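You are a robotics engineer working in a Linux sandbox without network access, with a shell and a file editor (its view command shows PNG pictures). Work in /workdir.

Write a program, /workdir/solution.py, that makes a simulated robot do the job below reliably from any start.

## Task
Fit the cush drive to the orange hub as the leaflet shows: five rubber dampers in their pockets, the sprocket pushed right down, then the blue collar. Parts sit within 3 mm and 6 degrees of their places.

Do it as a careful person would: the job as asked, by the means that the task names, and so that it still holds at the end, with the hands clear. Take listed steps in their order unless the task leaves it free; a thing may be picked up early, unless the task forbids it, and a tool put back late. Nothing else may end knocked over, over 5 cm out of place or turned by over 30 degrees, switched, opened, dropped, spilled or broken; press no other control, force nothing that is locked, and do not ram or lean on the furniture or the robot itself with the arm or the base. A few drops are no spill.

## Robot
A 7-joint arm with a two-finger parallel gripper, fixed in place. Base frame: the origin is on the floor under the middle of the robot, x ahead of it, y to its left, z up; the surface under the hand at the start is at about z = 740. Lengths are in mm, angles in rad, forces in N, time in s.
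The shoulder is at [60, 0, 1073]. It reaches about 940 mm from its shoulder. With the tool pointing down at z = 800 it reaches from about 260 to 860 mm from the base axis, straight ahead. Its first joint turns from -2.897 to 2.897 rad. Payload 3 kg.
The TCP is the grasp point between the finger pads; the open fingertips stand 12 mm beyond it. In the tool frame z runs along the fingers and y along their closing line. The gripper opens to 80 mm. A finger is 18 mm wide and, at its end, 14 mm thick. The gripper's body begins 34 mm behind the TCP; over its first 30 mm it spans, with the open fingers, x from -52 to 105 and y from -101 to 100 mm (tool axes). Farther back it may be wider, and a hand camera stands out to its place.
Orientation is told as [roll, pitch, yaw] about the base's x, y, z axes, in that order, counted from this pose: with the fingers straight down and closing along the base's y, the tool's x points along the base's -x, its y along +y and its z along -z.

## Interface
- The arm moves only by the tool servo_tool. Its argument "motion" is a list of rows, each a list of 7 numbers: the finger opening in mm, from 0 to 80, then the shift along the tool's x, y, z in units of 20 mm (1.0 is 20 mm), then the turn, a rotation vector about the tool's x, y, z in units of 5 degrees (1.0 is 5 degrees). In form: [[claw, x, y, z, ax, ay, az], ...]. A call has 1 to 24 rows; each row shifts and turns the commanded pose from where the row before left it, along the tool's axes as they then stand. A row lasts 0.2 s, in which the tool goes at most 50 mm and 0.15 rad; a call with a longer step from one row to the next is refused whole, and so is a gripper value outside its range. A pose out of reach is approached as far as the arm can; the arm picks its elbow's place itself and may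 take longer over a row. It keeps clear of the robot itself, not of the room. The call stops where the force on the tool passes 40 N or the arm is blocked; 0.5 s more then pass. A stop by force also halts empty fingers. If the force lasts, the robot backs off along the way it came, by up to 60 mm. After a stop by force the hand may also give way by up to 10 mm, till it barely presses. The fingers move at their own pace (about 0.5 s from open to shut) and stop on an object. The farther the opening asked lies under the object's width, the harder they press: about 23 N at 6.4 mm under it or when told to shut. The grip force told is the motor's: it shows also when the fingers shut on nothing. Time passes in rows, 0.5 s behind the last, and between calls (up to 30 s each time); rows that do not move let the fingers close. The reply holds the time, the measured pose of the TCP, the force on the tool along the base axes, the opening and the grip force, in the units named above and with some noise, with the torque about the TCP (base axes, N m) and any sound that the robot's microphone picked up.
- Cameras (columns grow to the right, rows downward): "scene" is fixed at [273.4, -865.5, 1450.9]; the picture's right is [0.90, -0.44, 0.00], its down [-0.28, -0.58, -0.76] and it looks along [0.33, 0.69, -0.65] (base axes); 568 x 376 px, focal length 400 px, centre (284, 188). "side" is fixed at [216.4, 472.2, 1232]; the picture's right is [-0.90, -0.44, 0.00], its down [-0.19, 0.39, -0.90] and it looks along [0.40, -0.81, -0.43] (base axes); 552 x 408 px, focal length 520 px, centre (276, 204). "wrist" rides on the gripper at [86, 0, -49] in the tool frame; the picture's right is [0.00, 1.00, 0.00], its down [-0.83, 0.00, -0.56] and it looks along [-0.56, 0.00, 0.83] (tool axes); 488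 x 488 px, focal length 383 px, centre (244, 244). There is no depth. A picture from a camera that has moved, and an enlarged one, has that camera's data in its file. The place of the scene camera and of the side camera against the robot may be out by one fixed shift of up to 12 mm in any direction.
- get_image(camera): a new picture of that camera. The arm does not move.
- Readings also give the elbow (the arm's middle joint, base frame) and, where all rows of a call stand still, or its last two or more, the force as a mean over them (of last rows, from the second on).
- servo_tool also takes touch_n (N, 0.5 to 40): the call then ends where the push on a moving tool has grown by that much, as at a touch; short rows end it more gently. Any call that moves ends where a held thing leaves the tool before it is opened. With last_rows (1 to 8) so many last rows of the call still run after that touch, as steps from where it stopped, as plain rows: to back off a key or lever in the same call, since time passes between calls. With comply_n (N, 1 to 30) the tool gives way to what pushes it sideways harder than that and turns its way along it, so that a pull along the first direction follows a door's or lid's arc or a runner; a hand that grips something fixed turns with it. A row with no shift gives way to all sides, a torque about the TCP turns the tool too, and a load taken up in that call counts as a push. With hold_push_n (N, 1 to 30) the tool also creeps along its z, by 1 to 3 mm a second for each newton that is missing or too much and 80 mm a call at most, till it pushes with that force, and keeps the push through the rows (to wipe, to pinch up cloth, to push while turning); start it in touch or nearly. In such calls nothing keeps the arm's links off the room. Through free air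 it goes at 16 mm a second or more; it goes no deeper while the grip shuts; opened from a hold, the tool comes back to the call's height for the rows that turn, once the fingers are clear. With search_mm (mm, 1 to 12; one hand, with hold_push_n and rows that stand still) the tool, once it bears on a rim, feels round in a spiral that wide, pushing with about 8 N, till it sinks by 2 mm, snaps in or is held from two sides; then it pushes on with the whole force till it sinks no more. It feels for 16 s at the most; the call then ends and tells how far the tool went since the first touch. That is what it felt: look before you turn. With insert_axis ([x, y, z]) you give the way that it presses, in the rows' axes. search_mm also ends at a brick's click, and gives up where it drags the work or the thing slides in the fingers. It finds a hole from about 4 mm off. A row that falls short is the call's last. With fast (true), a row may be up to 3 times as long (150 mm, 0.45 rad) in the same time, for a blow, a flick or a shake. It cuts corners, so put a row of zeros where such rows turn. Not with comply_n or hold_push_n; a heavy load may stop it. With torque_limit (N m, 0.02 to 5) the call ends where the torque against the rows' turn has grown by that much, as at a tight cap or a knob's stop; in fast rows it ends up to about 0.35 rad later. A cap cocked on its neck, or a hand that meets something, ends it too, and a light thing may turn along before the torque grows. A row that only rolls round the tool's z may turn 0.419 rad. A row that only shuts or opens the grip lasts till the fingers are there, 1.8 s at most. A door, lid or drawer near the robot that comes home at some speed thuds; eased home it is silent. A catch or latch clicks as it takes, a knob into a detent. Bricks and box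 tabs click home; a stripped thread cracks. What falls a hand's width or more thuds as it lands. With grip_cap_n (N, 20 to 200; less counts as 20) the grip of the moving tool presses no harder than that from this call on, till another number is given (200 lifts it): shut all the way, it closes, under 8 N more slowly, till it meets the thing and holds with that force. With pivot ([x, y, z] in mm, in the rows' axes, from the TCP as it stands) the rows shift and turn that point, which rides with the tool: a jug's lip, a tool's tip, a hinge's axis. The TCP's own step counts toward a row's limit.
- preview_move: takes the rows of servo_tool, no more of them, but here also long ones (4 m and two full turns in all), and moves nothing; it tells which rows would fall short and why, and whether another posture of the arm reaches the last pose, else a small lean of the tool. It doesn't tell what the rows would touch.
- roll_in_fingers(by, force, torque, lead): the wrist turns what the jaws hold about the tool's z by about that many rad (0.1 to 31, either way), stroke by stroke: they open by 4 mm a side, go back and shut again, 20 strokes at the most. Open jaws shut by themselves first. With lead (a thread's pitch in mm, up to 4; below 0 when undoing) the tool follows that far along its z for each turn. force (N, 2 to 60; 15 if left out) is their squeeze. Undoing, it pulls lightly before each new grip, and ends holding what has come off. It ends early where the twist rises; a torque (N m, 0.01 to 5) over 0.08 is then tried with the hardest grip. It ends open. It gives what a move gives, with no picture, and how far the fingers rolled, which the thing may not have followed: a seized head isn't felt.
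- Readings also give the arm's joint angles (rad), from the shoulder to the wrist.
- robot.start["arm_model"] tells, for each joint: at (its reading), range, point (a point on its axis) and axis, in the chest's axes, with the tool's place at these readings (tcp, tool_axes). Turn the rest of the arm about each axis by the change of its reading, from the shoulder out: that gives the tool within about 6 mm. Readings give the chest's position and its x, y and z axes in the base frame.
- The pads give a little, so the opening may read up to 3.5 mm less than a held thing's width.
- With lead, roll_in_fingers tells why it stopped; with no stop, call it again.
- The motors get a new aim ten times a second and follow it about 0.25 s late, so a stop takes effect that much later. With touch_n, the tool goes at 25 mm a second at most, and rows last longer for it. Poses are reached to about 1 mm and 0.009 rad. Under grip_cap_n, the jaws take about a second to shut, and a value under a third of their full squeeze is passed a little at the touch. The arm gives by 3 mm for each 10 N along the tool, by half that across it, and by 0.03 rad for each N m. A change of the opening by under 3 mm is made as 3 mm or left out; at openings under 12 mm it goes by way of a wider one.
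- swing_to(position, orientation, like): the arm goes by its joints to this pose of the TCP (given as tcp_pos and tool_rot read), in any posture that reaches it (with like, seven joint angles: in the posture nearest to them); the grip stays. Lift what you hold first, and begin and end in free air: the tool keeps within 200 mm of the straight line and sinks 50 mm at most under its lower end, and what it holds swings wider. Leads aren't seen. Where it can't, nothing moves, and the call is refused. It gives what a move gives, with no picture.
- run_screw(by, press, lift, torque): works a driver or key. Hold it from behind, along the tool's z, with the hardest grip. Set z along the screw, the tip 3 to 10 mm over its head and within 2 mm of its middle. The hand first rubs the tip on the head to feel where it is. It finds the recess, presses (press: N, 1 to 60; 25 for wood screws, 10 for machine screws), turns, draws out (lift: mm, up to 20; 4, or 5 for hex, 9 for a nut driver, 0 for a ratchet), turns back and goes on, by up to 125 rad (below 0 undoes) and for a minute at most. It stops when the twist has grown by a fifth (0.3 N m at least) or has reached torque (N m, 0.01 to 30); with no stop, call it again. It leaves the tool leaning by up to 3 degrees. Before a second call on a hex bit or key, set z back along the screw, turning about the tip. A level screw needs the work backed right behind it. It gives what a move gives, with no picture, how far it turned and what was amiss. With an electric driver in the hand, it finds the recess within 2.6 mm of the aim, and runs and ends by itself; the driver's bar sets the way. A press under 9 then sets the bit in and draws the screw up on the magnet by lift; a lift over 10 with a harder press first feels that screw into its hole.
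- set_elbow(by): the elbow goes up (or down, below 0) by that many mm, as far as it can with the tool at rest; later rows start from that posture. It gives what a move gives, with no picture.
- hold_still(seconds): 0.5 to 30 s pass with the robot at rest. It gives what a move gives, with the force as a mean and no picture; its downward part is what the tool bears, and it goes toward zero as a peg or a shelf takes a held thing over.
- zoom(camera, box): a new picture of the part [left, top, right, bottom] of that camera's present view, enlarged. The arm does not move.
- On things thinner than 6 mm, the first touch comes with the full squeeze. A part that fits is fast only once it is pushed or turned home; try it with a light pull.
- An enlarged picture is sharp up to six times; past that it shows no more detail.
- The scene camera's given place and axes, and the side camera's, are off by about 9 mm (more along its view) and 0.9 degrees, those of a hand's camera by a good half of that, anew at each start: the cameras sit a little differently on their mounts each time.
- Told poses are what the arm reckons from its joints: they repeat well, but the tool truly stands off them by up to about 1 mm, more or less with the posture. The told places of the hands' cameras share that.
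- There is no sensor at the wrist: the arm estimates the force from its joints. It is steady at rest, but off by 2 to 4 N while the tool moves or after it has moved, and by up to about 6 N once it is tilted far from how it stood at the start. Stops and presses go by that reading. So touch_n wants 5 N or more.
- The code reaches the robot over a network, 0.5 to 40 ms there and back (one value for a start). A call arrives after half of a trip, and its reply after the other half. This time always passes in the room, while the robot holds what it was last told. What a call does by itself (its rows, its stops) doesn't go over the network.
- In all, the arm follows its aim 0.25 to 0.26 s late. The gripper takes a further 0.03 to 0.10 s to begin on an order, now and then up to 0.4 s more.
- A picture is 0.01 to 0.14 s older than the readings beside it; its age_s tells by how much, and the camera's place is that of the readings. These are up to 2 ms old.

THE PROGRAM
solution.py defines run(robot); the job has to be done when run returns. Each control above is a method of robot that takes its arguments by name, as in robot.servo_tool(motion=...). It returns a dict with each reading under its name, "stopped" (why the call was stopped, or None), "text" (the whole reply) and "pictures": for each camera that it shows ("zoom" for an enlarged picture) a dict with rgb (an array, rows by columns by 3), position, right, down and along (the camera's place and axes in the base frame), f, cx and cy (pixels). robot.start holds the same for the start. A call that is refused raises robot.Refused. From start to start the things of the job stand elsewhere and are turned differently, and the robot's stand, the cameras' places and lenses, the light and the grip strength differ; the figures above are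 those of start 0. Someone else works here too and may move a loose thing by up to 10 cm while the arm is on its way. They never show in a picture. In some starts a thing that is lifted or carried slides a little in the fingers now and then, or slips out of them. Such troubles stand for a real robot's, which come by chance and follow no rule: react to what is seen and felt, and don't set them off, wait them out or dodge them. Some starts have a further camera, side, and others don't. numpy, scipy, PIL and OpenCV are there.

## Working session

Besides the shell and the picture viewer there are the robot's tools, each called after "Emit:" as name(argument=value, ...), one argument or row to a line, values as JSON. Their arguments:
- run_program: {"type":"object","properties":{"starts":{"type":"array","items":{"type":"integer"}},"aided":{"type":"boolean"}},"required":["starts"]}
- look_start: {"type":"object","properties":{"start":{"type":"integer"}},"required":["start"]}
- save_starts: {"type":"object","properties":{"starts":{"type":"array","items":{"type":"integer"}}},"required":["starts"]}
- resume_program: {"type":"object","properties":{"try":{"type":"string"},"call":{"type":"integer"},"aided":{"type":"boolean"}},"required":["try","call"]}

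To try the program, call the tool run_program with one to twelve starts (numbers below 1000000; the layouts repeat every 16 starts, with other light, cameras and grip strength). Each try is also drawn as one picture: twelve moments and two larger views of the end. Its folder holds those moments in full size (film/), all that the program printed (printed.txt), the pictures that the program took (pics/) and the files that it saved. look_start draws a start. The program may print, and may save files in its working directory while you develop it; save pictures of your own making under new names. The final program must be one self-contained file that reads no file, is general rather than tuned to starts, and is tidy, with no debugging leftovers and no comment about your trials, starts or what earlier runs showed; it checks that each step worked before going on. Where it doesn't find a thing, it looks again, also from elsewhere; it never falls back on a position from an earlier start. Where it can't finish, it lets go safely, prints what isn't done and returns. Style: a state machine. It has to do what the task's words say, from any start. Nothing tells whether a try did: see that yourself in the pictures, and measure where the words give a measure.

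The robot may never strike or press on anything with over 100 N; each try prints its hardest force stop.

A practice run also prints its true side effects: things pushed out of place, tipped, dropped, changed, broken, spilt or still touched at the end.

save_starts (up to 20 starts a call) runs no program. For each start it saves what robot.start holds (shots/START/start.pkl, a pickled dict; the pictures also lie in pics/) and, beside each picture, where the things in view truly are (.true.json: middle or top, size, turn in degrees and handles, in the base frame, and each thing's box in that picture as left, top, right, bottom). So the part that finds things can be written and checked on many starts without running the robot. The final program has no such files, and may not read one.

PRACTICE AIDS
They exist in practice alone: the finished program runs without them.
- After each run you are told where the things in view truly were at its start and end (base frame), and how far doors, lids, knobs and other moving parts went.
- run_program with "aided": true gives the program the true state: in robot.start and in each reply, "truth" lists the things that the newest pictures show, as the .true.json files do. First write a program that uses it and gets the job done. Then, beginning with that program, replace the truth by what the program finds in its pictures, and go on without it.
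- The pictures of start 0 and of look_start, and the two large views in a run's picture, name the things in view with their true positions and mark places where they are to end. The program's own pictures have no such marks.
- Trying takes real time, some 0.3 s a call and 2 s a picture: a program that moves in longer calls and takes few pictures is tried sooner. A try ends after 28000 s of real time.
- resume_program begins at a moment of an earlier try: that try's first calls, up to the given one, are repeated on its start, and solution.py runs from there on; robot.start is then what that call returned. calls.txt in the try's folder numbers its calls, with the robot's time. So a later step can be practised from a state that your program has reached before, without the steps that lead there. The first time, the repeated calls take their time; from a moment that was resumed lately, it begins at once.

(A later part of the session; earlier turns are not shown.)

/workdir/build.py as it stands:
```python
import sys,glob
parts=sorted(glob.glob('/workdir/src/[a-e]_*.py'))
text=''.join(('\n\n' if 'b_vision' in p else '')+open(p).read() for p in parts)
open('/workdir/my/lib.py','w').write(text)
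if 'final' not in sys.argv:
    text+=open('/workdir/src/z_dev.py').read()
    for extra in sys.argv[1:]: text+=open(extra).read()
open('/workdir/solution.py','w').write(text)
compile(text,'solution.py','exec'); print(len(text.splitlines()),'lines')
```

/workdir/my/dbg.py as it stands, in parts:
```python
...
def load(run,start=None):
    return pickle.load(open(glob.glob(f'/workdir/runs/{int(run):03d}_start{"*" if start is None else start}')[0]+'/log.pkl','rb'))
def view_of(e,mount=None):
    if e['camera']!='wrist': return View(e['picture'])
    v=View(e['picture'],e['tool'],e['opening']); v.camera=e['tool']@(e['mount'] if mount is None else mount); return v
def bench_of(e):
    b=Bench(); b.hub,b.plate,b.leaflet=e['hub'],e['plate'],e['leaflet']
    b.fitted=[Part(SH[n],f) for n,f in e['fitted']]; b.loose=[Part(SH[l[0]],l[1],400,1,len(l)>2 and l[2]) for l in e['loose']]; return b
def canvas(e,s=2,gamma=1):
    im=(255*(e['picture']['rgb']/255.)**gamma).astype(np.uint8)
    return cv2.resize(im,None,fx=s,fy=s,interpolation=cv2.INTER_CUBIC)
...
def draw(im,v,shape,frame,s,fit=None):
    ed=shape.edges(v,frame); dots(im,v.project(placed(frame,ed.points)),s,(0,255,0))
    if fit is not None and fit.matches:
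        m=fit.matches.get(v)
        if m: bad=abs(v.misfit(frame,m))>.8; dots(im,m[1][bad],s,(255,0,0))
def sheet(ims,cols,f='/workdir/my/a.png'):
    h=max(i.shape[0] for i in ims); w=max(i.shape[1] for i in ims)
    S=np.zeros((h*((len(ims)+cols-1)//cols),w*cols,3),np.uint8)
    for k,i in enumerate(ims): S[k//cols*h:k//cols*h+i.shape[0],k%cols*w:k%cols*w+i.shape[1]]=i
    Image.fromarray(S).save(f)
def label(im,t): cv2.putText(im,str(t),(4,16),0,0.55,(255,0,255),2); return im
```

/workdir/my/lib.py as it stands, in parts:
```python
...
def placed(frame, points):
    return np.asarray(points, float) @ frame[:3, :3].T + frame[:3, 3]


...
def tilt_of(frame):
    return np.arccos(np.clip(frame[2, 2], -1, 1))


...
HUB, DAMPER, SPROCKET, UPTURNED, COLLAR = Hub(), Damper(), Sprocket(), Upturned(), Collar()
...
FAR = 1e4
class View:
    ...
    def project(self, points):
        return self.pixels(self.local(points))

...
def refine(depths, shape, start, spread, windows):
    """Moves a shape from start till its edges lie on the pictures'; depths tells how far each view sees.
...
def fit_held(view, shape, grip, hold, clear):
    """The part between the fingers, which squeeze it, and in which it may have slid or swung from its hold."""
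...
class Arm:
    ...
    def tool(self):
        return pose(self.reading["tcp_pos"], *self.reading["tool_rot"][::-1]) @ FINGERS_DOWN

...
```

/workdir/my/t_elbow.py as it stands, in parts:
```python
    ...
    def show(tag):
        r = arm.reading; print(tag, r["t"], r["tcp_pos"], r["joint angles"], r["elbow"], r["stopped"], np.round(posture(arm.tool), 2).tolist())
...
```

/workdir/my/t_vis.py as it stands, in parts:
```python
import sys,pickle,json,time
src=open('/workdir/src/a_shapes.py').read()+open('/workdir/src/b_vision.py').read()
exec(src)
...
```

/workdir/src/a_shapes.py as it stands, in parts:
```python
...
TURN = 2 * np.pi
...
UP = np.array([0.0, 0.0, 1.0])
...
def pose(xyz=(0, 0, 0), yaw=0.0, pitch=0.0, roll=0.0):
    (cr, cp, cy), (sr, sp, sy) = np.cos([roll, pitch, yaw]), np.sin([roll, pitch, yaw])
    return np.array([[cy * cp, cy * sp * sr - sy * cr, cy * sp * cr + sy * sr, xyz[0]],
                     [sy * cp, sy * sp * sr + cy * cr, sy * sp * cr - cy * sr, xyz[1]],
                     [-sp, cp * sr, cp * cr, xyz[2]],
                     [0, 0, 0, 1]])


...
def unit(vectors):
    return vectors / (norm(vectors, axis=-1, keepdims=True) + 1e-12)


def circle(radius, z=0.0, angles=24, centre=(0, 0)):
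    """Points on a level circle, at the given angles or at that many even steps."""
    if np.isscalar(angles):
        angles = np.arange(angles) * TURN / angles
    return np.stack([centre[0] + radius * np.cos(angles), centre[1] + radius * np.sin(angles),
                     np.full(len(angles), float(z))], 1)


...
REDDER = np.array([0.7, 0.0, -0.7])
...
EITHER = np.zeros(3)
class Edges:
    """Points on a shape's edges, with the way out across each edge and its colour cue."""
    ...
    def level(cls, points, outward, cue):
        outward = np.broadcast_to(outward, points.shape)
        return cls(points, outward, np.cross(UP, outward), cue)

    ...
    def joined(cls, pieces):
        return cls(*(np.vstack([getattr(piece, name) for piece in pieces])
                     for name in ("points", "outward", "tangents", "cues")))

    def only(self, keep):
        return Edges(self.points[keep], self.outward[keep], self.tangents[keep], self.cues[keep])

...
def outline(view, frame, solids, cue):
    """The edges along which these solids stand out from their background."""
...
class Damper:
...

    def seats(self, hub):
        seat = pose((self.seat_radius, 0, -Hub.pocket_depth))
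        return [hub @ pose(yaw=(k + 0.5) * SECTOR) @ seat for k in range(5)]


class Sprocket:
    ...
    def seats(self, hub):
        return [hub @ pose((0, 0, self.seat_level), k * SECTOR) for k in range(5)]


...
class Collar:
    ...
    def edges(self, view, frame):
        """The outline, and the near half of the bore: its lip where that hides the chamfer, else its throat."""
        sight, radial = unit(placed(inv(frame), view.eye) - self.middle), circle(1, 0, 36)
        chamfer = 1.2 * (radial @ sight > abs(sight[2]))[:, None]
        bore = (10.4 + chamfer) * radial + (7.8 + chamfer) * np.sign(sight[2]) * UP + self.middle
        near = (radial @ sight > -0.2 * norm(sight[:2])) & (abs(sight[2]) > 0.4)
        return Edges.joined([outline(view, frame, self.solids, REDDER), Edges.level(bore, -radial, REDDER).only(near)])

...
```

Emit:
run_program(
  starts=[96,97,98,99,100,101,102,103,104,105,106,107],
  aided=true,
)

```text
start 96: the program ran to its end; ended at 350 s after 242 calls; force stops 0; side effects: none; picture: runs/023_start96/film.png
truly, at the start (base frame, mm): rubber damper middle [515.0, -94.0, 754.0], turned -168.0 degrees; rubber damper middle [616.0, -54.0, 754.0], turned 144.0 degrees; rubber damper middle [562.0, 58.0, 754.0], turned 48.0 degrees; rubber damper middle [664.0, 41.0, 754.0], turned 25.0 degrees; rubber damper middle [733.0, -80.0, 754.0], turned 129.0 degrees; sprocket flange middle [567.0, -418.0, 768.0], turned -165.0 degrees; axle collar middle [577.0, -563.0, 749.0], turned -63.0 degrees
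truly, at the end (base frame, mm): rubber damper middle [627.0, -223.0, 818.0], turned 36.0 degrees; rubber damper middle [544.0, -250.0, 818.0], turned 180.0 degrees; rubber damper middle [576.0, -294.0, 818.0], turned -108.0 degrees; rubber damper middle [627.0, -277.0, 818.0], turned -36.0 degrees; rubber damper middle [576.0, -207.0, 818.0], turned 108.0 degrees; sprocket flange middle [590.0, -250.0, 837.0], turned -162.0 degrees; axle collar middle [590.0, -250.0, 874.0], turned -33.0 degrees; leaflet middle [938.0, -316.0, 873.0], turned -92.0 degrees
The cush drive is fitted.
calibration error 0.17 z822.9
{'set_aside': 1} real 287

start 97: the program ran to its end; ended at 426 s after 281 calls; force stops 0; side effects: none; picture: runs/023_start97/film.png
truly, at the start (base frame, mm): rubber damper middle [465.0, 305.0, 754.0], turned -150.0 degrees; rubber damper middle [658.0, 268.0, 754.0], turned 1.0 degrees; rubber damper middle [556.0, 402.0, 754.0], turned 123.0 degrees; rubber damper middle [797.0, 445.0, 754.0], turned 39.0 degrees; rubber damper middle [761.0, 226.0, 754.0], turned 59.0 degrees; sprocket flange middle [448.0, 59.0, 768.0], turned 137.0 degrees; axle collar middle [657.0, -238.0, 749.0], turned -155.0 degrees
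truly, at the end (base frame, mm): rubber damper middle [576.0, 106.0, 818.0], turned -108.0 degrees; rubber damper middle [627.0, 176.0, 818.0], turned 36.0 degrees; rubber damper middle [576.0, 194.0, 818.0], turned 108.0 degrees; rubber damper middle [544.0, 150.0, 818.0], turned -180.0 degrees; rubber damper middle [627.0, 123.0, 818.0], turned -37.0 degrees; sprocket flange middle [590.0, 149.0, 837.0], turned 126.0 degrees; axle collar middle [590.0, 150.0, 874.0], turned -124.0 degrees; leaflet middle [922.0, 95.0, 873.0], turned -91.0 degrees
The cush drive is fitted.

{'set_aside': 3} real 366

start 98: the program ran to its end; ended at 397 s after 275 calls; force stops 0; side effects: none; picture: runs/023_start98/film.png
truly, at the start (base frame, mm): rubber damper middle [364.0, 442.0, 754.0], turned -32.0 degrees; rubber damper middle [475.0, 518.0, 754.0], turned -117.0 degrees; rubber damper middle [246.0, 549.0, 754.0], turned 81.0 degrees; rubber damper middle [384.0, 642.0, 754.0], turned 59.0 degrees; rubber damper middle [491.0, 650.0, 754.0], turned -167.0 degrees; sprocket flange middle [648.0, 234.0, 768.0], turned 35.0 degrees; axle collar middle [816.0, 128.0, 749.0], turned 97.0 degrees
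truly, at the end (base frame, mm): rubber damper middle [526.0, 385.0, 818.0], turned -136.0 degrees; rubber damper middle [566.0, 462.0, 818.0], turned 81.0 degrees; rubber damper middle [579.0, 376.0, 818.0], turned -63.0 degrees; rubber damper middle [604.0, 425.0, 818.0], turned 9.0 degrees; rubber damper middle [518.0, 438.0, 818.0], turned 153.0 degrees; sprocket flange middle [559.0, 417.0, 837.0], turned 27.0 degrees; axle collar middle [559.0, 417.0, 874.0], turned 143.0 degrees; leaflet middle [802.0, 654.0, 873.0], turned -59.0 degrees
The cush drive is fitted.
held#39 d sup0.99 d2mm 5deg; held#70 d sup0.99 d3mm 9deg; held#97 d sup0.98 d2mm 4deg; held#128 d sup0.98 d2mm 3deg; noinsert#176 damper; noinsert#183 damper; fallen#219 s 5v [648.1 233.4 768.4] y-91.5 t0.1 | true [648.0, 234.0, 768.0] y35.0 t0
{'search': 1, 'examine': 1, 'set_aside': 1} real 365

start 99: the program ran to its end; ended at 351 s after 238 calls; force stops 0; side effects: none; picture: runs/023_start99/film.png
truly, at the start (base frame, mm): rubber damper middle [497.0, -75.0, 754.0], turned 108.0 degrees; rubber damper middle [717.0, -144.0, 754.0], turned -165.0 degrees; rubber damper middle [519.0, 44.0, 754.0], turned 125.0 degrees; rubber damper middle [618.0, 95.0, 754.0], turned 14.0 degrees; rubber damper middle [710.0, 5.0, 754.0], turned 167.0 degrees; sprocket flange middle [440.0, -264.0, 768.0], turned -119.0 degrees; axle collar middle [662.0, -335.0, 749.0], turned -118.0 degrees
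truly, at the end (base frame, mm): rubber damper middle [544.0, -200.0, 818.0], turned 180.0 degrees; rubber damper middle [627.0, -173.0, 818.0], turned 36.0 degrees; rubber damper middle [576.0, -244.0, 818.0], turned -109.0 degrees; rubber damper middle [627.0, -227.0, 818.0], turned -36.0 degrees; rubber damper middle [576.0, -156.0, 818.0], turned 108.0 degrees; sprocket flange middle [590.0, -200.0, 837.0], turned -90.0 degrees; axle collar middle [590.0, -200.0, 874.0], turned -118.0 degrees; leaflet middle [926.0, -142.0, 873.0], turned -74.0 degrees
The cush drive is fitted.

{'set_aside': 1} real 327

start 100: the program ran to its end; ended at 356 s after 247 calls; force stops 0; side effects: none; picture: runs/023_start100/film.png
truly, at the start (base frame, mm): rubber damper middle [462.0, -99.0, 754.0], turned 88.0 degrees; rubber damper middle [692.0, -189.0, 754.0], turned 179.0 degrees; rubber damper middle [441.0, 34.0, 754.0], turned -45.0 degrees; rubber damper middle [541.0, 16.0, 754.0], turned 1.0 degrees; rubber damper middle [639.0, 36.0, 754.0], turned 103.0 degrees; sprocket flange middle [592.0, -389.0, 768.0], turned 113.0 degrees; axle collar middle [545.0, -549.0, 749.0], turned 95.0 degrees
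truly, at the end (base frame, mm): rubber damper middle [544.0, -200.0, 818.0], turned 180.0 degrees; rubber damper middle [627.0, -174.0, 818.0], turned 36.0 degrees; rubber damper middle [575.0, -243.0, 818.0], turned -108.0 degrees; rubber damper middle [627.0, -227.0, 818.0], turned -36.0 degrees; rubber damper middle [575.0, -156.0, 818.0], turned 108.0 degrees; sprocket flange middle [590.0, -200.0, 837.0], turned 126.0 degrees; axle collar middle [590.0, -200.0, 874.0], turned 126.0 degrees; leaflet middle [901.0, -175.0, 873.0], turned -94.0 degrees
The cush drive is fitted.
after_drop@grasp#186 sprocket z836 hub189
{'search': 1, 'set_aside': 1} real 339

start 101: the program ran to its end; ended at 585 s after 388 calls; force stops 0; side effects: none; picture: runs/023_start101/film.png
truly, at the start (base frame, mm): rubber damper middle [399.0, 239.0, 754.0], turned -148.0 degrees; rubber damper middle [408.0, 461.0, 754.0], turned -123.0 degrees; rubber damper middle [324.0, 434.0, 754.0], turned 48.0 degrees; rubber damper middle [279.0, 571.0, 754.0], turned -97.0 degrees; rubber damper middle [573.0, 532.0, 754.0], turned 68.0 degrees; sprocket flange middle [684.0, 307.0, 768.0], turned 59.0 degrees; axle collar middle [583.0, 137.0, 749.0], turned 123.0 degrees
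truly, at the end (base frame, mm): rubber damper middle [530.0, 427.0, 818.0], turned 81.0 degrees; rubber damper middle [491.0, 349.0, 818.0], turned -135.0 degrees; rubber damper middle [569.0, 389.0, 818.0], turned 9.0 degrees; rubber damper middle [482.0, 403.0, 818.0], turned 152.0 degrees; rubber damper middle [544.0, 341.0, 818.0], turned -63.0 degrees; sprocket flange middle [523.0, 382.0, 837.0], turned 27.0 degrees; axle collar middle [523.0, 382.0, 874.0], turned 136.0 degrees; leaflet middle [757.0, 637.0, 873.0], turned -37.0 degrees
The cush drive is fitted.
after_drop@carry#38 damper z877 hub203; held#59 d sup0.70 d1mm 1deg; held#113 d sup1.00 d2mm 4deg; after_drop@carry#198 damper z863 hub182; held#213 d sup0.83 d28mm 179deg; carry->aside#213 damper; fallen#234 d 5v [275.4 538.5 758.3] y118.3 t90.3 | true [277.0, 539.0, 759.0] y-27.0 t90; after_drop@set_aside#247 damper z806 hub297; held#262 d sup1.00 d28mm 180deg; carry->aside#262 damper; fallen#284 d 5v [275.  539.  758.5] y114.8 t89.8 | true [276.0, 540.0, 759.0] y155.0 t90
{'search': 3, 'examine': 2, 'set_aside': 6} real 470

start 102: the program ran to its end; ended at 313 s after 220 calls; force stops 0; side effects: none; picture: runs/023_start102/film.png
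truly, at the start (base frame, mm): rubber damper middle [446.0, -28.0, 754.0], turned 13.0 degrees; rubber damper middle [593.0, 53.0, 754.0], turned 104.0 degrees; rubber damper middle [413.0, 75.0, 754.0], turned 47.0 degrees; rubber damper middle [561.0, 222.0, 754.0], turned -174.0 degrees; rubber damper middle [732.0, 63.0, 754.0], turned 162.0 degrees; sprocket flange middle [682.0, -289.0, 768.0], turned 39.0 degrees; axle collar middle [528.0, -358.0, 749.0], turned -94.0 degrees
truly, at the end (base frame, mm): rubber damper middle [627.0, -73.0, 818.0], turned 36.0 degrees; rubber damper middle [576.0, -57.0, 818.0], turned 108.0 degrees; rubber damper middle [628.0, -127.0, 818.0], turned -35.0 degrees; rubber damper middle [544.0, -100.0, 818.0], turned -180.0 degrees; rubber damper middle [576.0, -144.0, 818.0], turned -108.0 degrees; sprocket flange middle [590.0, -101.0, 837.0], turned 54.0 degrees; axle collar middle [590.0, -100.0, 874.0], turned -64.0 degrees; leaflet middle [932.0, -75.0, 873.0], turned -93.0 degrees
The cush drive is fitted.

{} real 250

start 103: the program ran to its end; ended at 434 s after 279 calls; force stops 0; side effects: none; picture: runs/023_start103/film.png
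truly, at the start (base frame, mm): rubber damper middle [511.0, -42.0, 754.0], turned -93.0 degrees; rubber damper middle [624.0, -41.0, 754.0], turned 67.0 degrees; rubber damper middle [462.0, 65.0, 754.0], turned 60.0 degrees; rubber damper middle [554.0, 67.0, 754.0], turned 25.0 degrees; rubber damper middle [685.0, 91.0, 754.0], turned 169.0 degrees; sprocket flange middle [645.0, -362.0, 768.0], turned -15.0 degrees; axle collar middle [468.0, -455.0, 749.0], turned -142.0 degrees
truly, at the end (base frame, mm): rubber damper middle [628.0, -123.0, 818.0], turned 36.0 degrees; rubber damper middle [544.0, -149.0, 818.0], turned 179.0 degrees; rubber damper middle [575.0, -106.0, 818.0], turned 108.0 degrees; rubber damper middle [627.0, -177.0, 818.0], turned -37.0 degrees; rubber damper middle [576.0, -194.0, 818.0], turned -109.0 degrees; sprocket flange middle [590.0, -150.0, 837.0], turned -18.0 degrees; axle collar middle [590.0, -150.0, 874.0], turned -99.0 degrees; leaflet middle [911.0, -31.0, 873.0], turned -98.0 degrees
The cush drive is fitted.
missed#38 damper; fallen#176 d 5v [511.5 -41.9 754.1] y-92.8 t0.1 | true [511.0, -42.0, 754.0] y-93.0 t0
{'search': 1, 'examine': 1, 'set_aside': 1} real 399

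start 104: the program ran to its end; ended at 493 s after 322 calls; force stops 0; side effects: none; picture: runs/023_start104/film.png
truly, at the start (base frame, mm): rubber damper middle [560.0, 341.0, 754.0], turned -131.0 degrees; rubber damper middle [572.0, 445.0, 754.0], turned -167.0 degrees; rubber damper middle [384.0, 449.0, 754.0], turned -140.0 degrees; rubber damper middle [492.0, 674.0, 754.0], turned 47.0 degrees; rubber damper middle [593.0, 602.0, 754.0], turned -147.0 degrees; sprocket flange middle [622.0, 191.0, 768.0], turned 152.0 degrees; axle collar middle [784.0, 82.0, 749.0], turned 22.0 degrees
truly, at the end (base frame, mm): rubber damper middle [671.0, 427.0, 818.0], turned 81.0 degrees; rubber damper middle [710.0, 389.0, 818.0], turned 9.0 degrees; rubber damper middle [632.0, 349.0, 818.0], turned -135.0 degrees; rubber damper middle [686.0, 341.0, 818.0], turned -63.0 degrees; rubber damper middle [624.0, 403.0, 818.0], turned 153.0 degrees; sprocket flange middle [665.0, 382.0, 837.0], turned 171.0 degrees; axle collar middle [665.0, 381.0, 874.0], turned 48.0 degrees; leaflet middle [805.0, 647.0, 873.0], turned -36.0 degrees
The cush drive is fitted.
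held#137 d sup1.00 d2mm 5deg; fallen#193 d 5v [559.9 340.7 753.9] y-131.2 t0.8 | true [560.0, 341.0, 754.0] y-131.0 t0; after_drop@carry#221 damper z818 hub269; held#236 d sup0.94 d2mm 4deg; held#268 s sup0.96 d3mm 0deg; missed#294 collar
{'search': 1, 'examine': 1, 'set_aside': 3} real 441

start 105: the program ran to its end; ended at 408 s after 273 calls; force stops 0; side effects: none; picture: runs/023_start105/film.png
truly, at the start (base frame, mm): rubber damper middle [439.0, 295.0, 754.0], turned -101.0 degrees; rubber damper middle [649.0, 438.0, 754.0], turned -114.0 degrees; rubber damper middle [341.0, 393.0, 754.0], turned 80.0 degrees; rubber damper middle [457.0, 561.0, 754.0], turned 42.0 degrees; rubber damper middle [512.0, 458.0, 754.0], turned -168.0 degrees; sprocket flange middle [743.0, 160.0, 768.0], turned 99.0 degrees; axle collar middle [556.0, 175.0, 749.0], turned -4.0 degrees
truly, at the end (base frame, mm): rubber damper middle [601.0, 357.0, 818.0], turned 82.0 degrees; rubber damper middle [562.0, 279.0, 818.0], turned -135.0 degrees; rubber damper middle [615.0, 271.0, 818.0], turned -63.0 degrees; rubber damper middle [640.0, 319.0, 818.0], turned 10.0 degrees; rubber damper middle [553.0, 332.0, 818.0], turned 153.0 degrees; sprocket flange middle [594.0, 312.0, 837.0], turned 99.0 degrees; axle collar middle [594.0, 311.0, 874.0], turned 11.0 degrees; leaflet middle [885.0, 482.0, 873.0], turned -38.0 degrees
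The cush drive is fitted.
calibration error 0.66 z823.1
{'set_aside': 3} real 386

start 106: the program ran to its end; ended at 494 s after 363 calls; force stops 0; side effects: none; picture: runs/023_start106/film.png
truly, at the start (base frame, mm): rubber damper middle [127.0, 464.0, 754.0], turned 44.0 degrees; rubber damper middle [211.0, 706.0, 754.0], turned 158.0 degrees; rubber damper middle [109.0, 372.0, 754.0], turned 45.0 degrees; rubber damper middle [-11.0, 520.0, 754.0], turned 88.0 degrees; rubber damper middle [33.0, 680.0, 754.0], turned -91.0 degrees; sprocket flange middle [324.0, 394.0, 768.0], turned 17.0 degrees; axle collar middle [633.0, 652.0, 749.0], turned -98.0 degrees
truly, at the end (base frame, mm): rubber damper middle [250.0, 544.0, 818.0], turned -90.0 degrees; rubber damper middle [223.0, 628.0, 818.0], turned 125.0 degrees; rubber damper middle [294.0, 575.0, 818.0], turned -19.0 degrees; rubber damper middle [277.0, 627.0, 818.0], turned 54.0 degrees; rubber damper middle [206.0, 575.0, 818.0], turned -162.0 degrees; sprocket flange middle [250.0, 590.0, 837.0], turned 0.0 degrees; axle collar middle [250.0, 590.0, 874.0], turned 32.0 degrees; leaflet middle [211.0, 888.0, 873.0], turned 6.0 degrees
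The cush drive is fitted.
calibration error 0.54 z823.9; held#210 s sup0.99 d7mm 0deg; after_drop@grasp#237 collar z796 hub388; held#257 c sup0.91 d12mm 45deg; noinsert#264 collar; noinsert#271 collar; noinsert#278 collar; noinsert#285 collar; noinsert#292 collar; noinsert#299 collar; noinsert#306 collar; noinsert#313 collar; carry->aside#313 collar; fallen#335 c 5v [ 24.6 580.5 749.3] y-44.0 t0.5 | true [25.0, 580.0, 749.0] y61.0 t0
{'search': 1, 'examine': 1, 'set_aside': 3} real 424

start 107: the program ran to its end; ended at 428 s after 293 calls; force stops 0; side effects: none; picture: runs/023_start107/film.png
truly, at the start (base frame, mm): rubber damper middle [547.0, 254.0, 754.0], turned -53.0 degrees; rubber damper middle [574.0, 461.0, 754.0], turned -153.0 degrees; rubber damper middle [447.0, 464.0, 754.0], turned -13.0 degrees; rubber damper middle [442.0, 623.0, 754.0], turned 32.0 degrees; rubber damper middle [654.0, 491.0, 754.0], turned -135.0 degrees; sprocket flange middle [785.0, 255.0, 768.0], turned -166.0 degrees; axle collar middle [927.0, 32.0, 749.0], turned 115.0 degrees
truly, at the end (base frame, mm): rubber damper middle [637.0, 392.0, 818.0], turned 81.0 degrees; rubber damper middle [597.0, 314.0, 818.0], turned -136.0 degrees; rubber damper middle [650.0, 306.0, 818.0], turned -64.0 degrees; rubber damper middle [675.0, 354.0, 818.0], turned 9.0 degrees; rubber damper middle [588.0, 367.0, 818.0], turned 153.0 degrees; sprocket flange middle [629.0, 347.0, 837.0], turned 171.0 degrees; axle collar middle [630.0, 347.0, 874.0], turned 161.0 degrees; leaflet middle [921.0, 500.0, 873.0], turned -61.0 degrees
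The cush drive is fitted.
noinsert#71 damper; held#98 d sup0.71 d6mm 12deg; held#186 d sup0.91 d2mm 4deg; held#258 c sup0.90 d9mm 2deg; after_drop@carry#259 collar z921 hub275
{'search': 1, 'set_aside': 3} real 375
```

```bash
cd /workdir; grep -n "" runs/023_start106/log.txt | sed -n '/after_drop/,$p' | cut -c1-190 | head -48; echo; grep -B12 -A22 "noinsert#176" runs/023_start98/log.txt | cut -c1-190
```

```text
141:[after_drop] #237 t336 j3=0.25 j5=-0.58 j6=0.34 j7=-2.74 o0.0
142:!! after_drop@grasp#237 collar z796 hub388
143:[search] #239 t338 j3=0.27 j5=-0.59 j6=0.38 j7=-2.74 o79.9
144:   hub [249.8 590.1 823.9] y18.0 t0.0 mount [ 5.8 -5.5 -1.7  0.4  0.6  4.4] leaflet [217.8 794.1 739.9] y95.7 t0.0
145:      collar [633.8 652.1 748.3] y-0.0 t0.0 from 355 sup0.92
146:   plan collar [633.8 652.1 748.3] y-0.0 t0.0 sup0.92 grip 9 direct r867 yaw3.08 lean-35 roll-0 eff4.0 cpu2.3
147:[approach] #243 t347 j3=-0.35 j5=0.27 j6=1.24 j7=-0.11 o79.9
148:   plan collar [633.6 651.1 748.1] y-0.0 t0.1 | true [633.0, 651.0, 749.0] y-98.0 t0 sup0.86 grip 8 direct r866 yaw2.82 lean-35 roll-0 eff3.3 cpu2.0
149:[grasp] #247 t358 j3=0.31 j5=-0.67 j6=0.36 j7=-2.70 o51.8
150:      #250 t365 9rows {'touch_n': 8} -> [631.7, 649.9, 755.5] F[-2.1, 1.2, 1.7] o51.8 g0  
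151:   held sup0.96 vis0.57 [634.4 651.1 789.4] y0.5 t1.0 | true [634.0, 651.0, 790.0] y-98.0 t0 d [-0.2  0.  -0.4  0.1 -0.5  0.1]
152:[carry] #254 t368 j3=0.13 j5=-0.68 j6=0.43 j7=-2.34 o31.1
153:   held sup0.91 vis0.49 [245.4 591.4 914.8] y-53.3 t44.4 | true [250.0, 591.0, 914.0] y-141.0 t1 d [ -6.4   1.2  -9.9  -5.7 -44.2  -1.9]
154:!! held#257 c sup0.91 d12mm 45deg
155:[carry] #257 t374 j3=-0.05 j5=-0.76 j6=0.98 j7=-1.03 o31.1
156:   held sup0.91 vis0.49 [250.4 590.8 911.5] y-72.1 t2.2 | true [254.0, 588.0, 913.0] y-163.0 t46 d [-1.1  0.3  0.5 -0.4 -1.9 -1.2]
157:[insert] #260 t379 j3=-0.22 j5=-0.86 j6=1.88 j7=-0.72 o31.1
158:      #263 t382 8rows {'touch_n': 10} -> [247.6, 592.6, 913.0] F[1.0, 0.8, 0.2] o31.1 g21 touch 
159:!! noinsert#264 collar
160:[carry] #264 t383 j3=-0.23 j5=-0.89 j6=1.90 j7=-0.70 o31.1
161:   held sup0.91 vis0.49 [249.9 589.8 912.7] y-72.2 t0.4 | true [254.0, 587.0, 914.0] y-162.0 t48 d [-0.   0.   0.1  0.   0.1  0. ]
162:[insert] #267 t384 j3=-0.23 j5=-0.88 j6=1.90 j7=-0.70 o31.1
163:      #270 t388 8rows {'touch_n': 10} -> [248.0, 592.5, 913.1] F[0.4, 1.0, 0.5] o31.1 g21 touch 
164:!! noinsert#271 collar
165:[carry] #271 t388 j3=-0.22 j5=-0.88 j6=1.89 j7=-0.70 o31.1
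166:   held sup0.91 vis0.49 [249.2 589.6 912.6] y-71.7 t0.1 | true [253.0, 587.0, 914.0] y-162.0 t48 d [ 0.   0.  -0.  -0.  -0.1 -0. ]
167:[insert] #274 t390 j3=-0.22 j5=-0.88 j6=1.89 j7=-0.70 o31.1
168:      #277 t393 8rows {'touch_n': 10} -> [247.5, 593.3, 912.9] F[1.0, -1.0, 1.1] o31.1 g21 touch 
169:!! noinsert#278 collar
170:[carry] #278 t394 j3=-0.22 j5=-0.89 j6=1.90 j7=-0.70 o31.1
171:   held sup0.91 vis0.49 [249.4 589.4 913.1] y-71.6 t0.5 | true [253.0, 587.0, 915.0] y-161.0 t48 d [-0.  -0.   0.   0.   0.   0.1]
172:[insert] #281 t396 j3=-0.22 j5=-0.89 j6=1.90 j7=-0.70 o31.1
173:      #284 t398 8rows {'touch_n': 10} -> [248.4, 590.3, 913.2] F[0.8, 0.5, 2.0] o31.1 g21 touch 
174:!! noinsert#285 collar
175:[carry] #285 t399 j3=-0.21 j5=-0.89 j6=1.89 j7=-0.69 o31.1
176:   held sup0.91 vis0.49 [249.5 590.3 912.2] y-71.6 t0.4 | true [254.0, 588.0, 914.0] y-162.0 t47 d [-0.  -0.   0.   0.   0.1  0. ]
177:[insert] #288 t401 j3=-0.21 j5=-0.89 j6=1.89 j7=-0.69 o31.1
178:      #291 t404 8rows {'touch_n': 10} -> [248.8, 592.4, 913.2] F[0.4, 0.8, 0.6] o31.1 g21 touch 
179:!! noinsert#292 collar
180:[carry] #292 t405 j3=-0.21 j5=-0.89 j6=1.88 j7=-0.69 o31.1
181:   held sup0.91 vis0.49 [250.  590.  912.2] y-72.1 t0.2 | true [254.0, 587.0, 914.0] y-162.0 t48 d [ 0.   0.  -0.  -0.  -0.  -0.1]
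182:[insert] #295 t406 j3=-0.21 j5=-0.88 j6=1.90 j7=-0.70 o31.1
183:      #298 t410 9rows {'touch_n': 10} -> [246.4, 591.2, 913.1] F[1.1, -2.1, 1.6] o31.1 g21 touch 
184:!! noinsert#299 collar
185:[carry] #299 t410 j3=-0.21 j5=-0.87 j6=1.92 j7=-0.70 o31.1
186:   held sup0.91 vis0.49 [250.  590.4 912.1] y-72.2 t1.1 | true [254.0, 588.0, 914.0] y-162.0 t48 d [-0.2 -0.1  0.2  0.1  0.4  0.4]
187:[insert] #302 t412 j3=-0.21 j5=-0.89 j6=1.91 j7=-0.69 o31.1
188:      #305 t415 9rows {'touch_n': 10} -> [247.4, 592.4, 913.1] F[0.6, -0.5, 1.2] o31.1 g21 touch 

      #156 t215 9rows {'touch_n': 6} -> [324.9, 516.0, 761.2] F[-0.2, 0.6, 0.7] o35.6 g25 touch 
   plan damper [332.7 512.5 753.7] y-112.6 t0.0 sup0.00 grip 0 direct r572 yaw0.10 lean5 roll0 eff1.7 cpu0.3
[approach] #158 t217 j3=-0.43 j5=0.12 j6=0.51 j7=1.49 o55.6
   plan damper [333.3 512.4 753.2] y-112.8 t0.0 | true [333.0, 512.0, 754.0] y-113.0 t0 sup1.00 grip 0 direct r572 yaw0.09 lean5 roll-0 eff1.7 cpu0.6
[grasp] #161 t221 j3=0.05 j5=-0.04 j6=0.44 j7=-0.07 o79.6
      #164 t226 9rows {'touch_n': 8} -> [329.8, 504.3, 768.2] F[1.2, -0.9, -3.1] o79.6 g0  
   held sup1.00 vis0.85 [334.  512.6 791.9] y-112.8 t0.3 | true [334.0, 512.0, 793.0] y-113.0 t1 d [-0.6 -0.1  0.2  0.1 -0.4 -0.1]
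[carry] #168 t230 j3=0.04 j5=-0.02 j6=0.38 j7=-0.08 o67.2
   held sup0.99 vis0.62 [566.8 462.  917.2] y80.8 t0.5 | true [567.0, 462.0, 918.0] y81.0 t1 d [-0.2 -0.   0.1  0.2  0.1  0.2]
   hub refit sup1.00 vis0.23 [-0.1  0.4 -0.  -0.  -0.  -0. ]
[insert] #172 t238 j3=0.66 j5=-0.52 j6=1.15 j7=-3.52 o67.2
      #175 t243 7rows {'touch_n': 8} -> [567.8, 471.0, 848.7] F[-1.2, -2.8, -1.9] o67.2 g24 touch 
!! noinsert#176 damper
[carry] #176 t245 j3=0.64 j5=-0.50 j6=1.16 j7=-3.53 o67.2
   held sup0.99 vis0.62 [566.9 463.6 916.7] y81.6 t2.5 | true [567.0, 464.0, 918.0] y82.0 t3 d [ 0.9  0.1  0.6 -0.1  2.6 -0.7]
   hub refit sup0.98 vis0.23 [ 0.1  0.5 -0.  -0.  -0.   0. ]
[insert] #179 t247 j3=0.64 j5=-0.50 j6=1.16 j7=-3.52 o67.2
      #182 t251 7rows {'touch_n': 8} -> [568.3, 472.5, 852.1] F[1.1, -1.6, -0.7] o67.2 g24 touch 
!! noinsert#183 damper
[carry] #183 t253 j3=0.63 j5=-0.52 j6=1.23 j7=-3.51 o67.2
   held sup0.99 vis0.64 [566.5 462.9 916.9] y83.2 t1.4 | true [567.0, 464.0, 918.0] y84.0 t2 d [ 0.5  0.3  0.5 -0.3  1.6 -2.1]
   hub refit sup1.00 vis0.23 [ 0.   0.2 -0.   0.  -0.  -0. ]
[insert] #186 t255 j3=0.63 j5=-0.52 j6=1.23 j7=-3.51 o67.2
      #189 t260 7rows {'touch_n': 8} -> [567.8, 471.4, 844.9] F[0.8, -1.4, -1.8] o67.2 g24  
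[press] #191 t262 j3=0.58 j5=-0.57 j6=1.15 j7=-3.44 o80.0
      #194 t266 8rows {'touch_n': 7} -> [567.0, 469.3, 845.7] F[1.4, -0.2, 0.7] o14.4 g0 touch 
      #195 t269 12rows {'hold_push_n': 20} -> [567.4, 469.8, 845.0] F[-4.3, -5.7, 20.0] o14.4 g0  
   ends [0.2 0.2 0.6 0.3 0.3]
[inspect] #198 t272 j3=0.62 j5=-0.53 j6=1.29 j7=-3.52 o80.0
   share 0.77
[search] #200 t273 j3=0.62 j5=-0.53 j6=1.29 j7=-3.52 o80.0
[examine] #204 t282 j3=0.09 j5=-0.06 j6=1.74 j7=0.02 o80.0
!! fallen#219 s 5v [648.1 233.4 768.4] y-91.5 t0.1 | true [648.0, 234.0, 768.0] y35.0 t0
   plan sprocket [648.1 233.4 768.4] y-91.5 t0.1 sup0.00 grip 2 direct r633 yaw3.37 lean-0 roll-0 eff0.0 cpu3.0
[approach] #219 t302 j3=0.05 j5=-0.05 j6=1.35 j7=-3.24 o80.0
```

```bash
cd /workdir/my; cat t_held.py; cat > t1.py <<'E'
from dbg import *
L=load(23,106); ims=[]
for n in (254,257,260):
    e=[x for x in L if x['n']==n][0]; v=view_of(e); b=bench_of(e); grip=COLLAR.grips[e['grip'][1]]
    clear=v.clear()
    f0=refine({v:FAR*clear},COLLAR,v.tool@e['hold'],(3,3,3,.1,.1,1e-4),(3,2,2)); f1=fit_held(v,COLLAR,grip,e['hold'],clear)
    f1=refine({v:FAR*clear},COLLAR,f1.frame,(3,3,3,.1,.1,1e-4),(2,))
    c=v.project(placed(f0.frame,COLLAR.middle)).astype(int)
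    for f in (f0,f1):
        im=canvas(e,4,.6); draw(im,v,COLLAR,f.frame,4,f); ims.append(label(im[(c[1]-75)*4:(c[1]+60)*4,(c[0]-75)*4:(c[0]+75)*4].copy(),'%d %.2f t%.0f'%(n,f.support,np.degrees(tilt_of(f.frame)))))
sheet(ims,2)
E
python3 t1.py
```

```text
from dbg import *
import glob
name=sys.argv[1]; minrun=int(sys.argv[2])
rows=[]
for d in sorted(glob.glob('/workdir/runs/*_start*')):
    if int(d.split('/')[-1][:3])<minrun: continue
    try: L=pickle.load(open(d+'/log.pkl','rb'))
    except Exception: continue
    for e in L:
        if e.get('hold') is not None and e.get('grip') and e['grip'][0]==name and e['camera']=='wrist':
            shape=SH[name]; b=bench_of(e); v=view_of(e)
            clear=v.clear(bodies_of(p for p in b.fitted+b.loose if p.shape is shape))
            f=fit_held(v,shape,shape.grips[e['grip'][1]],e['hold'],clear)
            dd=twist_between(e['hold'],inv(v.tool)@f.frame)*[1,1,1,57.3,57.3,57.3]
            th=[t for t in (e['truth'] or []) if name in t['name']]
            mid=placed(f.frame,shape.middle if shape is not SPROCKET else (0,0,28))
            err=min((mid-np.array(t['centre']) for t in th),key=norm) if th else np.zeros(3)
            rows.append((f.support,norm(err)))
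            if len(sys.argv)>3 or f.support<0.8 or norm(err)>1.8: print(d[14:],e['n'],e['state'],'sup%.2f vis%.2f'%(f.support,f.visible),np.round(dd,1),np.round(err,1))
r=np.array(rows); print(len(r),'support',np.percentile(r[:,0],[5,25,50]),'err',np.percentile(r[:,1],[50,90,100]))
```

View /workdir/my/a.png

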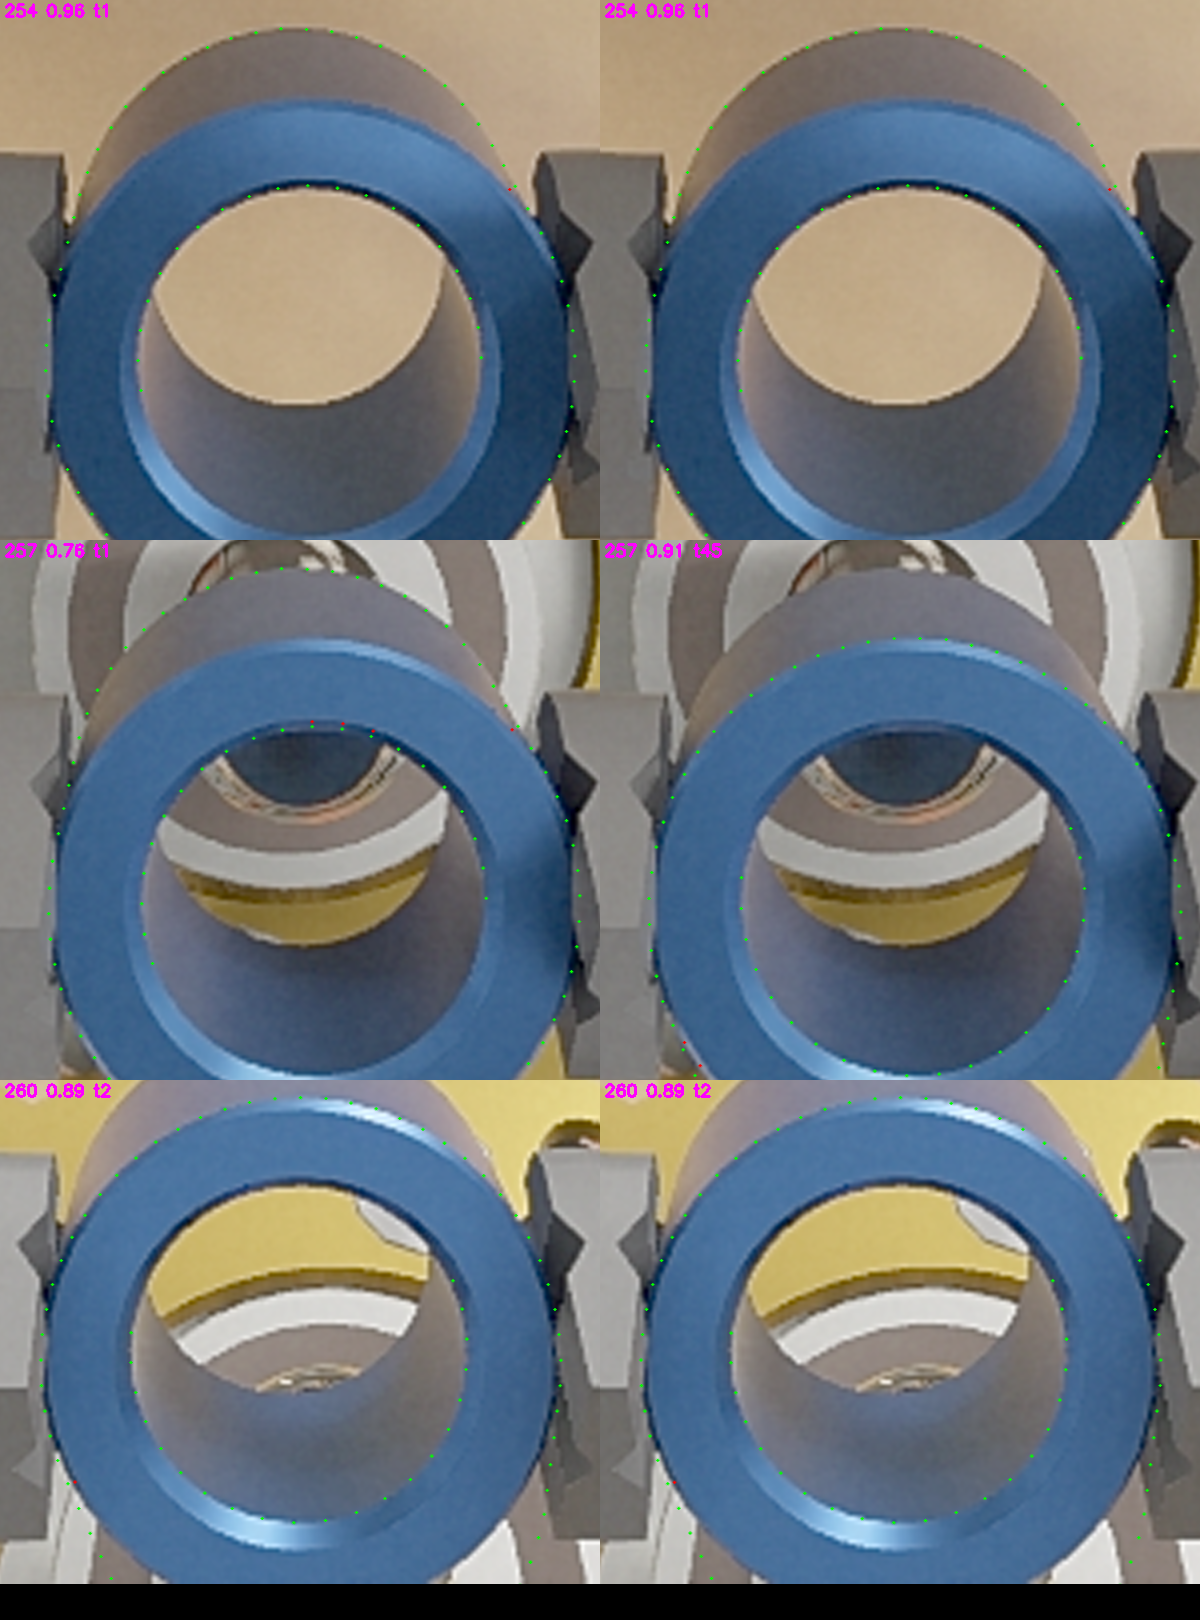

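```bash
cd /workdir/my; OMP_NUM_THREADS=1 python3 t_held.py collar 12 | tail -22 > before.txt; OMP_NUM_THREADS=1 python3 t_find.py collar 12 | tail -8 >> before.txt; cat before.txt; cat t_find.py
```

```text
012_start9 227 grasp sup0.77 vis0.63 [ 0.3  0.4  3.3 -0.7 -0.8  0.2] [-0.9 -0.1 -0.7]
013_start10 237 carry sup0.63 vis0.48 [ 1.2  0.1 -1.  -0.7 -0.5 -0.5] [ 0.1 -0.3  0.9]
022_start21 277 carry sup0.98 vis0.68 [-0.2 -0.  -0.   0.  -0.4  0. ] [ 1.7 -1.2  0.4]
023_start106 257 carry sup0.91 vis0.49 [ -6.4   1.2  -9.9  -5.7 -44.2  -1.9] [-4.6  0.4  0.8]
023_start106 260 carry sup0.91 vis0.49 [-1.1  0.3  0.5 -0.4 -1.9 -1.2] [-3.6  2.8 -1.5]
023_start106 267 carry sup0.91 vis0.49 [-0.   0.   0.1  0.   0.1  0. ] [-4.1  2.8 -1.3]
023_start106 274 carry sup0.91 vis0.49 [ 0.   0.  -0.  -0.  -0.1 -0. ] [-3.8  2.6 -1.4]
023_start106 281 carry sup0.91 vis0.49 [-0.  -0.   0.   0.   0.   0.1] [-3.6  2.4 -1.9]
023_start106 288 carry sup0.91 vis0.49 [-0.  -0.   0.   0.   0.1  0. ] [-4.5  2.3 -1.8]
023_start106 295 carry sup0.91 vis0.49 [ 0.   0.  -0.  -0.  -0.  -0.1] [-4.   3.  -1.8]
023_start106 302 carry sup0.91 vis0.49 [-0.2 -0.1  0.2  0.1  0.4  0.4] [-4.   2.4 -1.9]
023_start106 309 carry sup0.91 vis0.49 [ 0.2  0.1 -0.2 -0.1 -0.3 -0.3] [-4.2  2.5 -1.8]
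023_start106 317 set_aside sup0.91 vis0.51 [-0.2 -0.  -0.   0.6 -0.2 -0.1] [1.5 0.8 4.6]
023_start98 260 carry sup0.79 vis0.70 [-0.   0.1  0.2 -0.   0.1  0. ] [ 0.1  0.3 -0.3]
76 support [0.82 0.9  0.93] err [1.02 4.78 5.35]
023_start105  miss#55@325 miss#220@319
023_start106 
023_start107 
023_start96 
023_start97 
023_start98 
023_start99 
Counter({'hit': 331, 'miss': 32, 'false': 1})
from dbg import *
import sys,collections
shape=SH[sys.argv[1]]
res=collections.Counter()
for d in sorted(glob.glob('/workdir/runs/*/log.pkl')):
    if int(d.split('/')[-2][:3])<int(sys.argv[2]): continue
    L=pickle.load(open(d,'rb')); last=L[-1]; line=''
    for e in L:
        if e['camera']!='wrist' or e['hold'] is not None or not e['truth'] or e['hub'] is None: continue
        early=e['state'] in('survey','calibrate')
        v=view_of(e,last['mount']); b=bench_of(e)
        if early: b.hub,b.plate,b.leaflet=last['hub'],last['plate'],last['leaflet']
        clear=v.clear(b.fixed_bodies())
        th=[t for t in e['truth'] if shape.name in t['name'] and t['centre'][2]<780]
        found=find_parts(v,shape,b.level,clear)
        for t in th:
            c=np.array(t['centre']); px=v.project(c)
            if (px<25).any() or (px>463).any() or v.sample(clear,c+circle(20)).mean()<.9: continue
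            f=[p for p in found if norm(p.middle[:2]-c[:2])<8]
            res['hit' if f else 'miss']+=1
            if not f: line+=' miss#%d@%.0f'%(e['n'],norm(c-v.eye))
        for p in found:
            if all(norm(p.middle[:2]-t['centre'][:2])>8 for t in th): res['false']+=1; line+=' FALSE#%d%s'%(e['n'],p.middle.round())
    print(d.split('/')[-2],line)
print(res)
```

```bash
cd /workdir/my; cat > p.py <<'E'
s=open('/workdir/src/a_shapes.py').read()
a=s.index('        """The outline, and the near half of the bore'); b=s.index('    def seats(self, hub):\n        return [hub @ pose((0, 0, self.seat_level), k * TURN / 12)')
new='''        """The outline, the rim of the end that faces the camera, and the ends of the bore where they show."""
        eye, radial = placed(inv(frame), view.eye) - self.middle, circle(1, 0, 36)
        sight, end = unit(eye), np.sign(eye[2]) * UP
        toward, steep = radial @ sight, abs(sight[2])
        chamfer = 1.2 * (toward > steep)[:, None]
        rim, throat, foot = 16 * radial + 8.3 * end, (10.4 + chamfer) * radial + (7.8 + chamfer) * end, 10.4 * radial - 7.8 * end
        through = norm((foot + (eye - foot) * 15.6 / (abs(eye[2]) + 7.8))[:, :2], axis=1) < 9.9
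        outer = outline(view, frame, self.solids, REDDER)
        outer.cues = np.where((outer.points - self.middle) @ end[:, None] < 8, EITHER, outer.cues)
        return Edges.joined([outer, Edges.level(rim + self.middle, radial, REDDER).only((toward > 0.15) & (steep > 0.4)),
                             Edges.level(throat + self.middle, -radial, REDDER).only(np.full(36, steep > 0.4)),
                             Edges.level(foot + self.middle, -radial, EITHER).only(through)])

'''
open('/workdir/src/a_shapes.py','w').write(s[:a]+new+s[b:])
E
cp ../src/a_shapes.py a_shapes.bak; python3 p.py; cd ..; python3 build.py; cd my; (OMP_NUM_THREADS=1 python3 t_held.py collar 12 | tail -22) & OMP_NUM_THREADS=1 python3 t_find.py collar 12 | grep "#\|Counter"; wait
```

```text
1917 lines
022_start21 277 carry sup0.91 vis0.70 [ 0.2 -0.  -0.1 -0.1 -0.3  0. ] [ 2.1 -1.2  0.5]
023_start101 373 carry sup0.75 vis0.56 [ 0.1 -0.  -0.   0.3 -0.2 -0. ] [ 0.  -0.1 -0.8]
023_start106 260 carry sup0.65 vis0.62 [-2.6  0.1  2.2  0.1  1.   0.3] [-2.7  2.3 -3.2]
023_start106 267 carry sup0.63 vis0.60 [-0.3  0.   0.1  0.   0.1  0. ] [-4.   2.7 -1.6]
023_start106 274 carry sup0.68 vis0.60 [ 0.2 -0.  -0.6 -0.1 -1.5  0. ] [-4.1  2.8 -1.2]
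023_start106 281 carry sup0.59 vis0.60 [ 0.1 -0.1 -0.2 -0.  -0.5  0.3] [-3.7  2.5 -1.8]
023_start106 288 carry sup0.73 vis0.58 [ 0.5  0.2 -0.8  0.6 -1.6 -0.7] [-4.9  2.5 -1.2]
023_start106 295 carry sup0.73 vis0.57 [ 0.9  0.2 -1.3  0.4 -2.8 -0.8] [-4.7  3.3 -0.8]
023_start106 302 carry sup0.65 vis0.58 [ 0.6  0.1 -1.1  0.6 -2.4 -0.6] [-4.7  2.7 -0.9]
023_start106 309 carry sup0.73 vis0.59 [ 1.   0.1 -1.4  0.4 -2.7 -0.6] [-4.8  2.9 -0.9]
023_start106 317 set_aside sup0.73 vis0.60 [ 0.   0.1 -0.5  0.3 -1.2 -0.5] [1.2 0.8 4.9]
76 support [0.67 0.9  0.93] err [0.98 4.83 5.82]
012_start10  miss#88@569
012_start11  miss#197@681 miss#203@713
012_start5  miss#170@447
012_start7  miss#116@537 FALSE#116[ 469. -446.  751.]
013_start11  miss#9@683 miss#55@612
013_start12  miss#64@579
014_start2  miss#240@550
014_start4  miss#120@540 miss#335@410
017_start17  miss#8@536 miss#55@593 miss#247@646 miss#266@638 miss#579@546
017_start18  miss#200@563
017_start20  miss#197@543
022_start21  miss#235@446
023_start100  miss#107@544
023_start101  miss#331@445
023_start103  miss#156@557 miss#159@557
023_start105  miss#55@325 miss#220@319
Counter({'hit': 338, 'miss': 25, 'false': 1})
```

```bash
cd /workdir/my; cat > p.py <<'E'
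s=open('/workdir/src/a_shapes.py').read()
a=s.index('        """The outline, the rim of the end that faces'); b=s.index('    def seats(self, hub):\n        return [hub @ pose((0, 0, self.seat_level), k * TURN / 12)')
new='''        """The outline, the rim of the end that faces the camera, and the two ends of the bore."""
        eye, radial = placed(inv(frame), view.eye) - self.middle, circle(1, 0, 36)
        end, toward, steep = np.sign(eye[2]) * UP, radial @ unit(eye), abs(unit(eye)[2])
        outer = outline(view, frame, self.solids, REDDER)
        outer.cues = np.where((outer.points - self.middle) @ end[:, None] < 8, EITHER, outer.cues)
        if steep < 0.4:
            return outer
        lip = 1.2 * (toward > steep)[:, None] * (radial + end)
        through = norm((10.4 * radial + (eye - 10.4 * radial) * 15.6 / (abs(eye[2]) + 7.8))[:, :2], axis=1) < 9.9
        return Edges.joined([outer,
                             Edges.level(self.middle + 16 * radial + 8.3 * end, radial, REDDER).only(toward > 0.15),
                             Edges.level(self.middle + 10.4 * radial + 7.8 * end + lip, -radial, REDDER),
                             Edges.level(self.middle + 10.4 * radial - 7.8 * end, -radial, EITHER).only(through)])

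'''
open('/workdir/src/a_shapes.py','w').write(s[:a]+new+s[b:])
E
python3 p.py; cd ..; python3 build.py; cd my; OMP_NUM_THREADS=1 python3 t_held.py collar 23 | grep -v 106
```

```text
1918 lines
023_start101 373 carry sup0.75 vis0.56 [ 0.1 -0.  -0.   0.3 -0.2 -0. ] [ 0.  -0.1 -0.8]
36 support [0.65 0.75 0.91] err [1.02 5.31 5.82]
```

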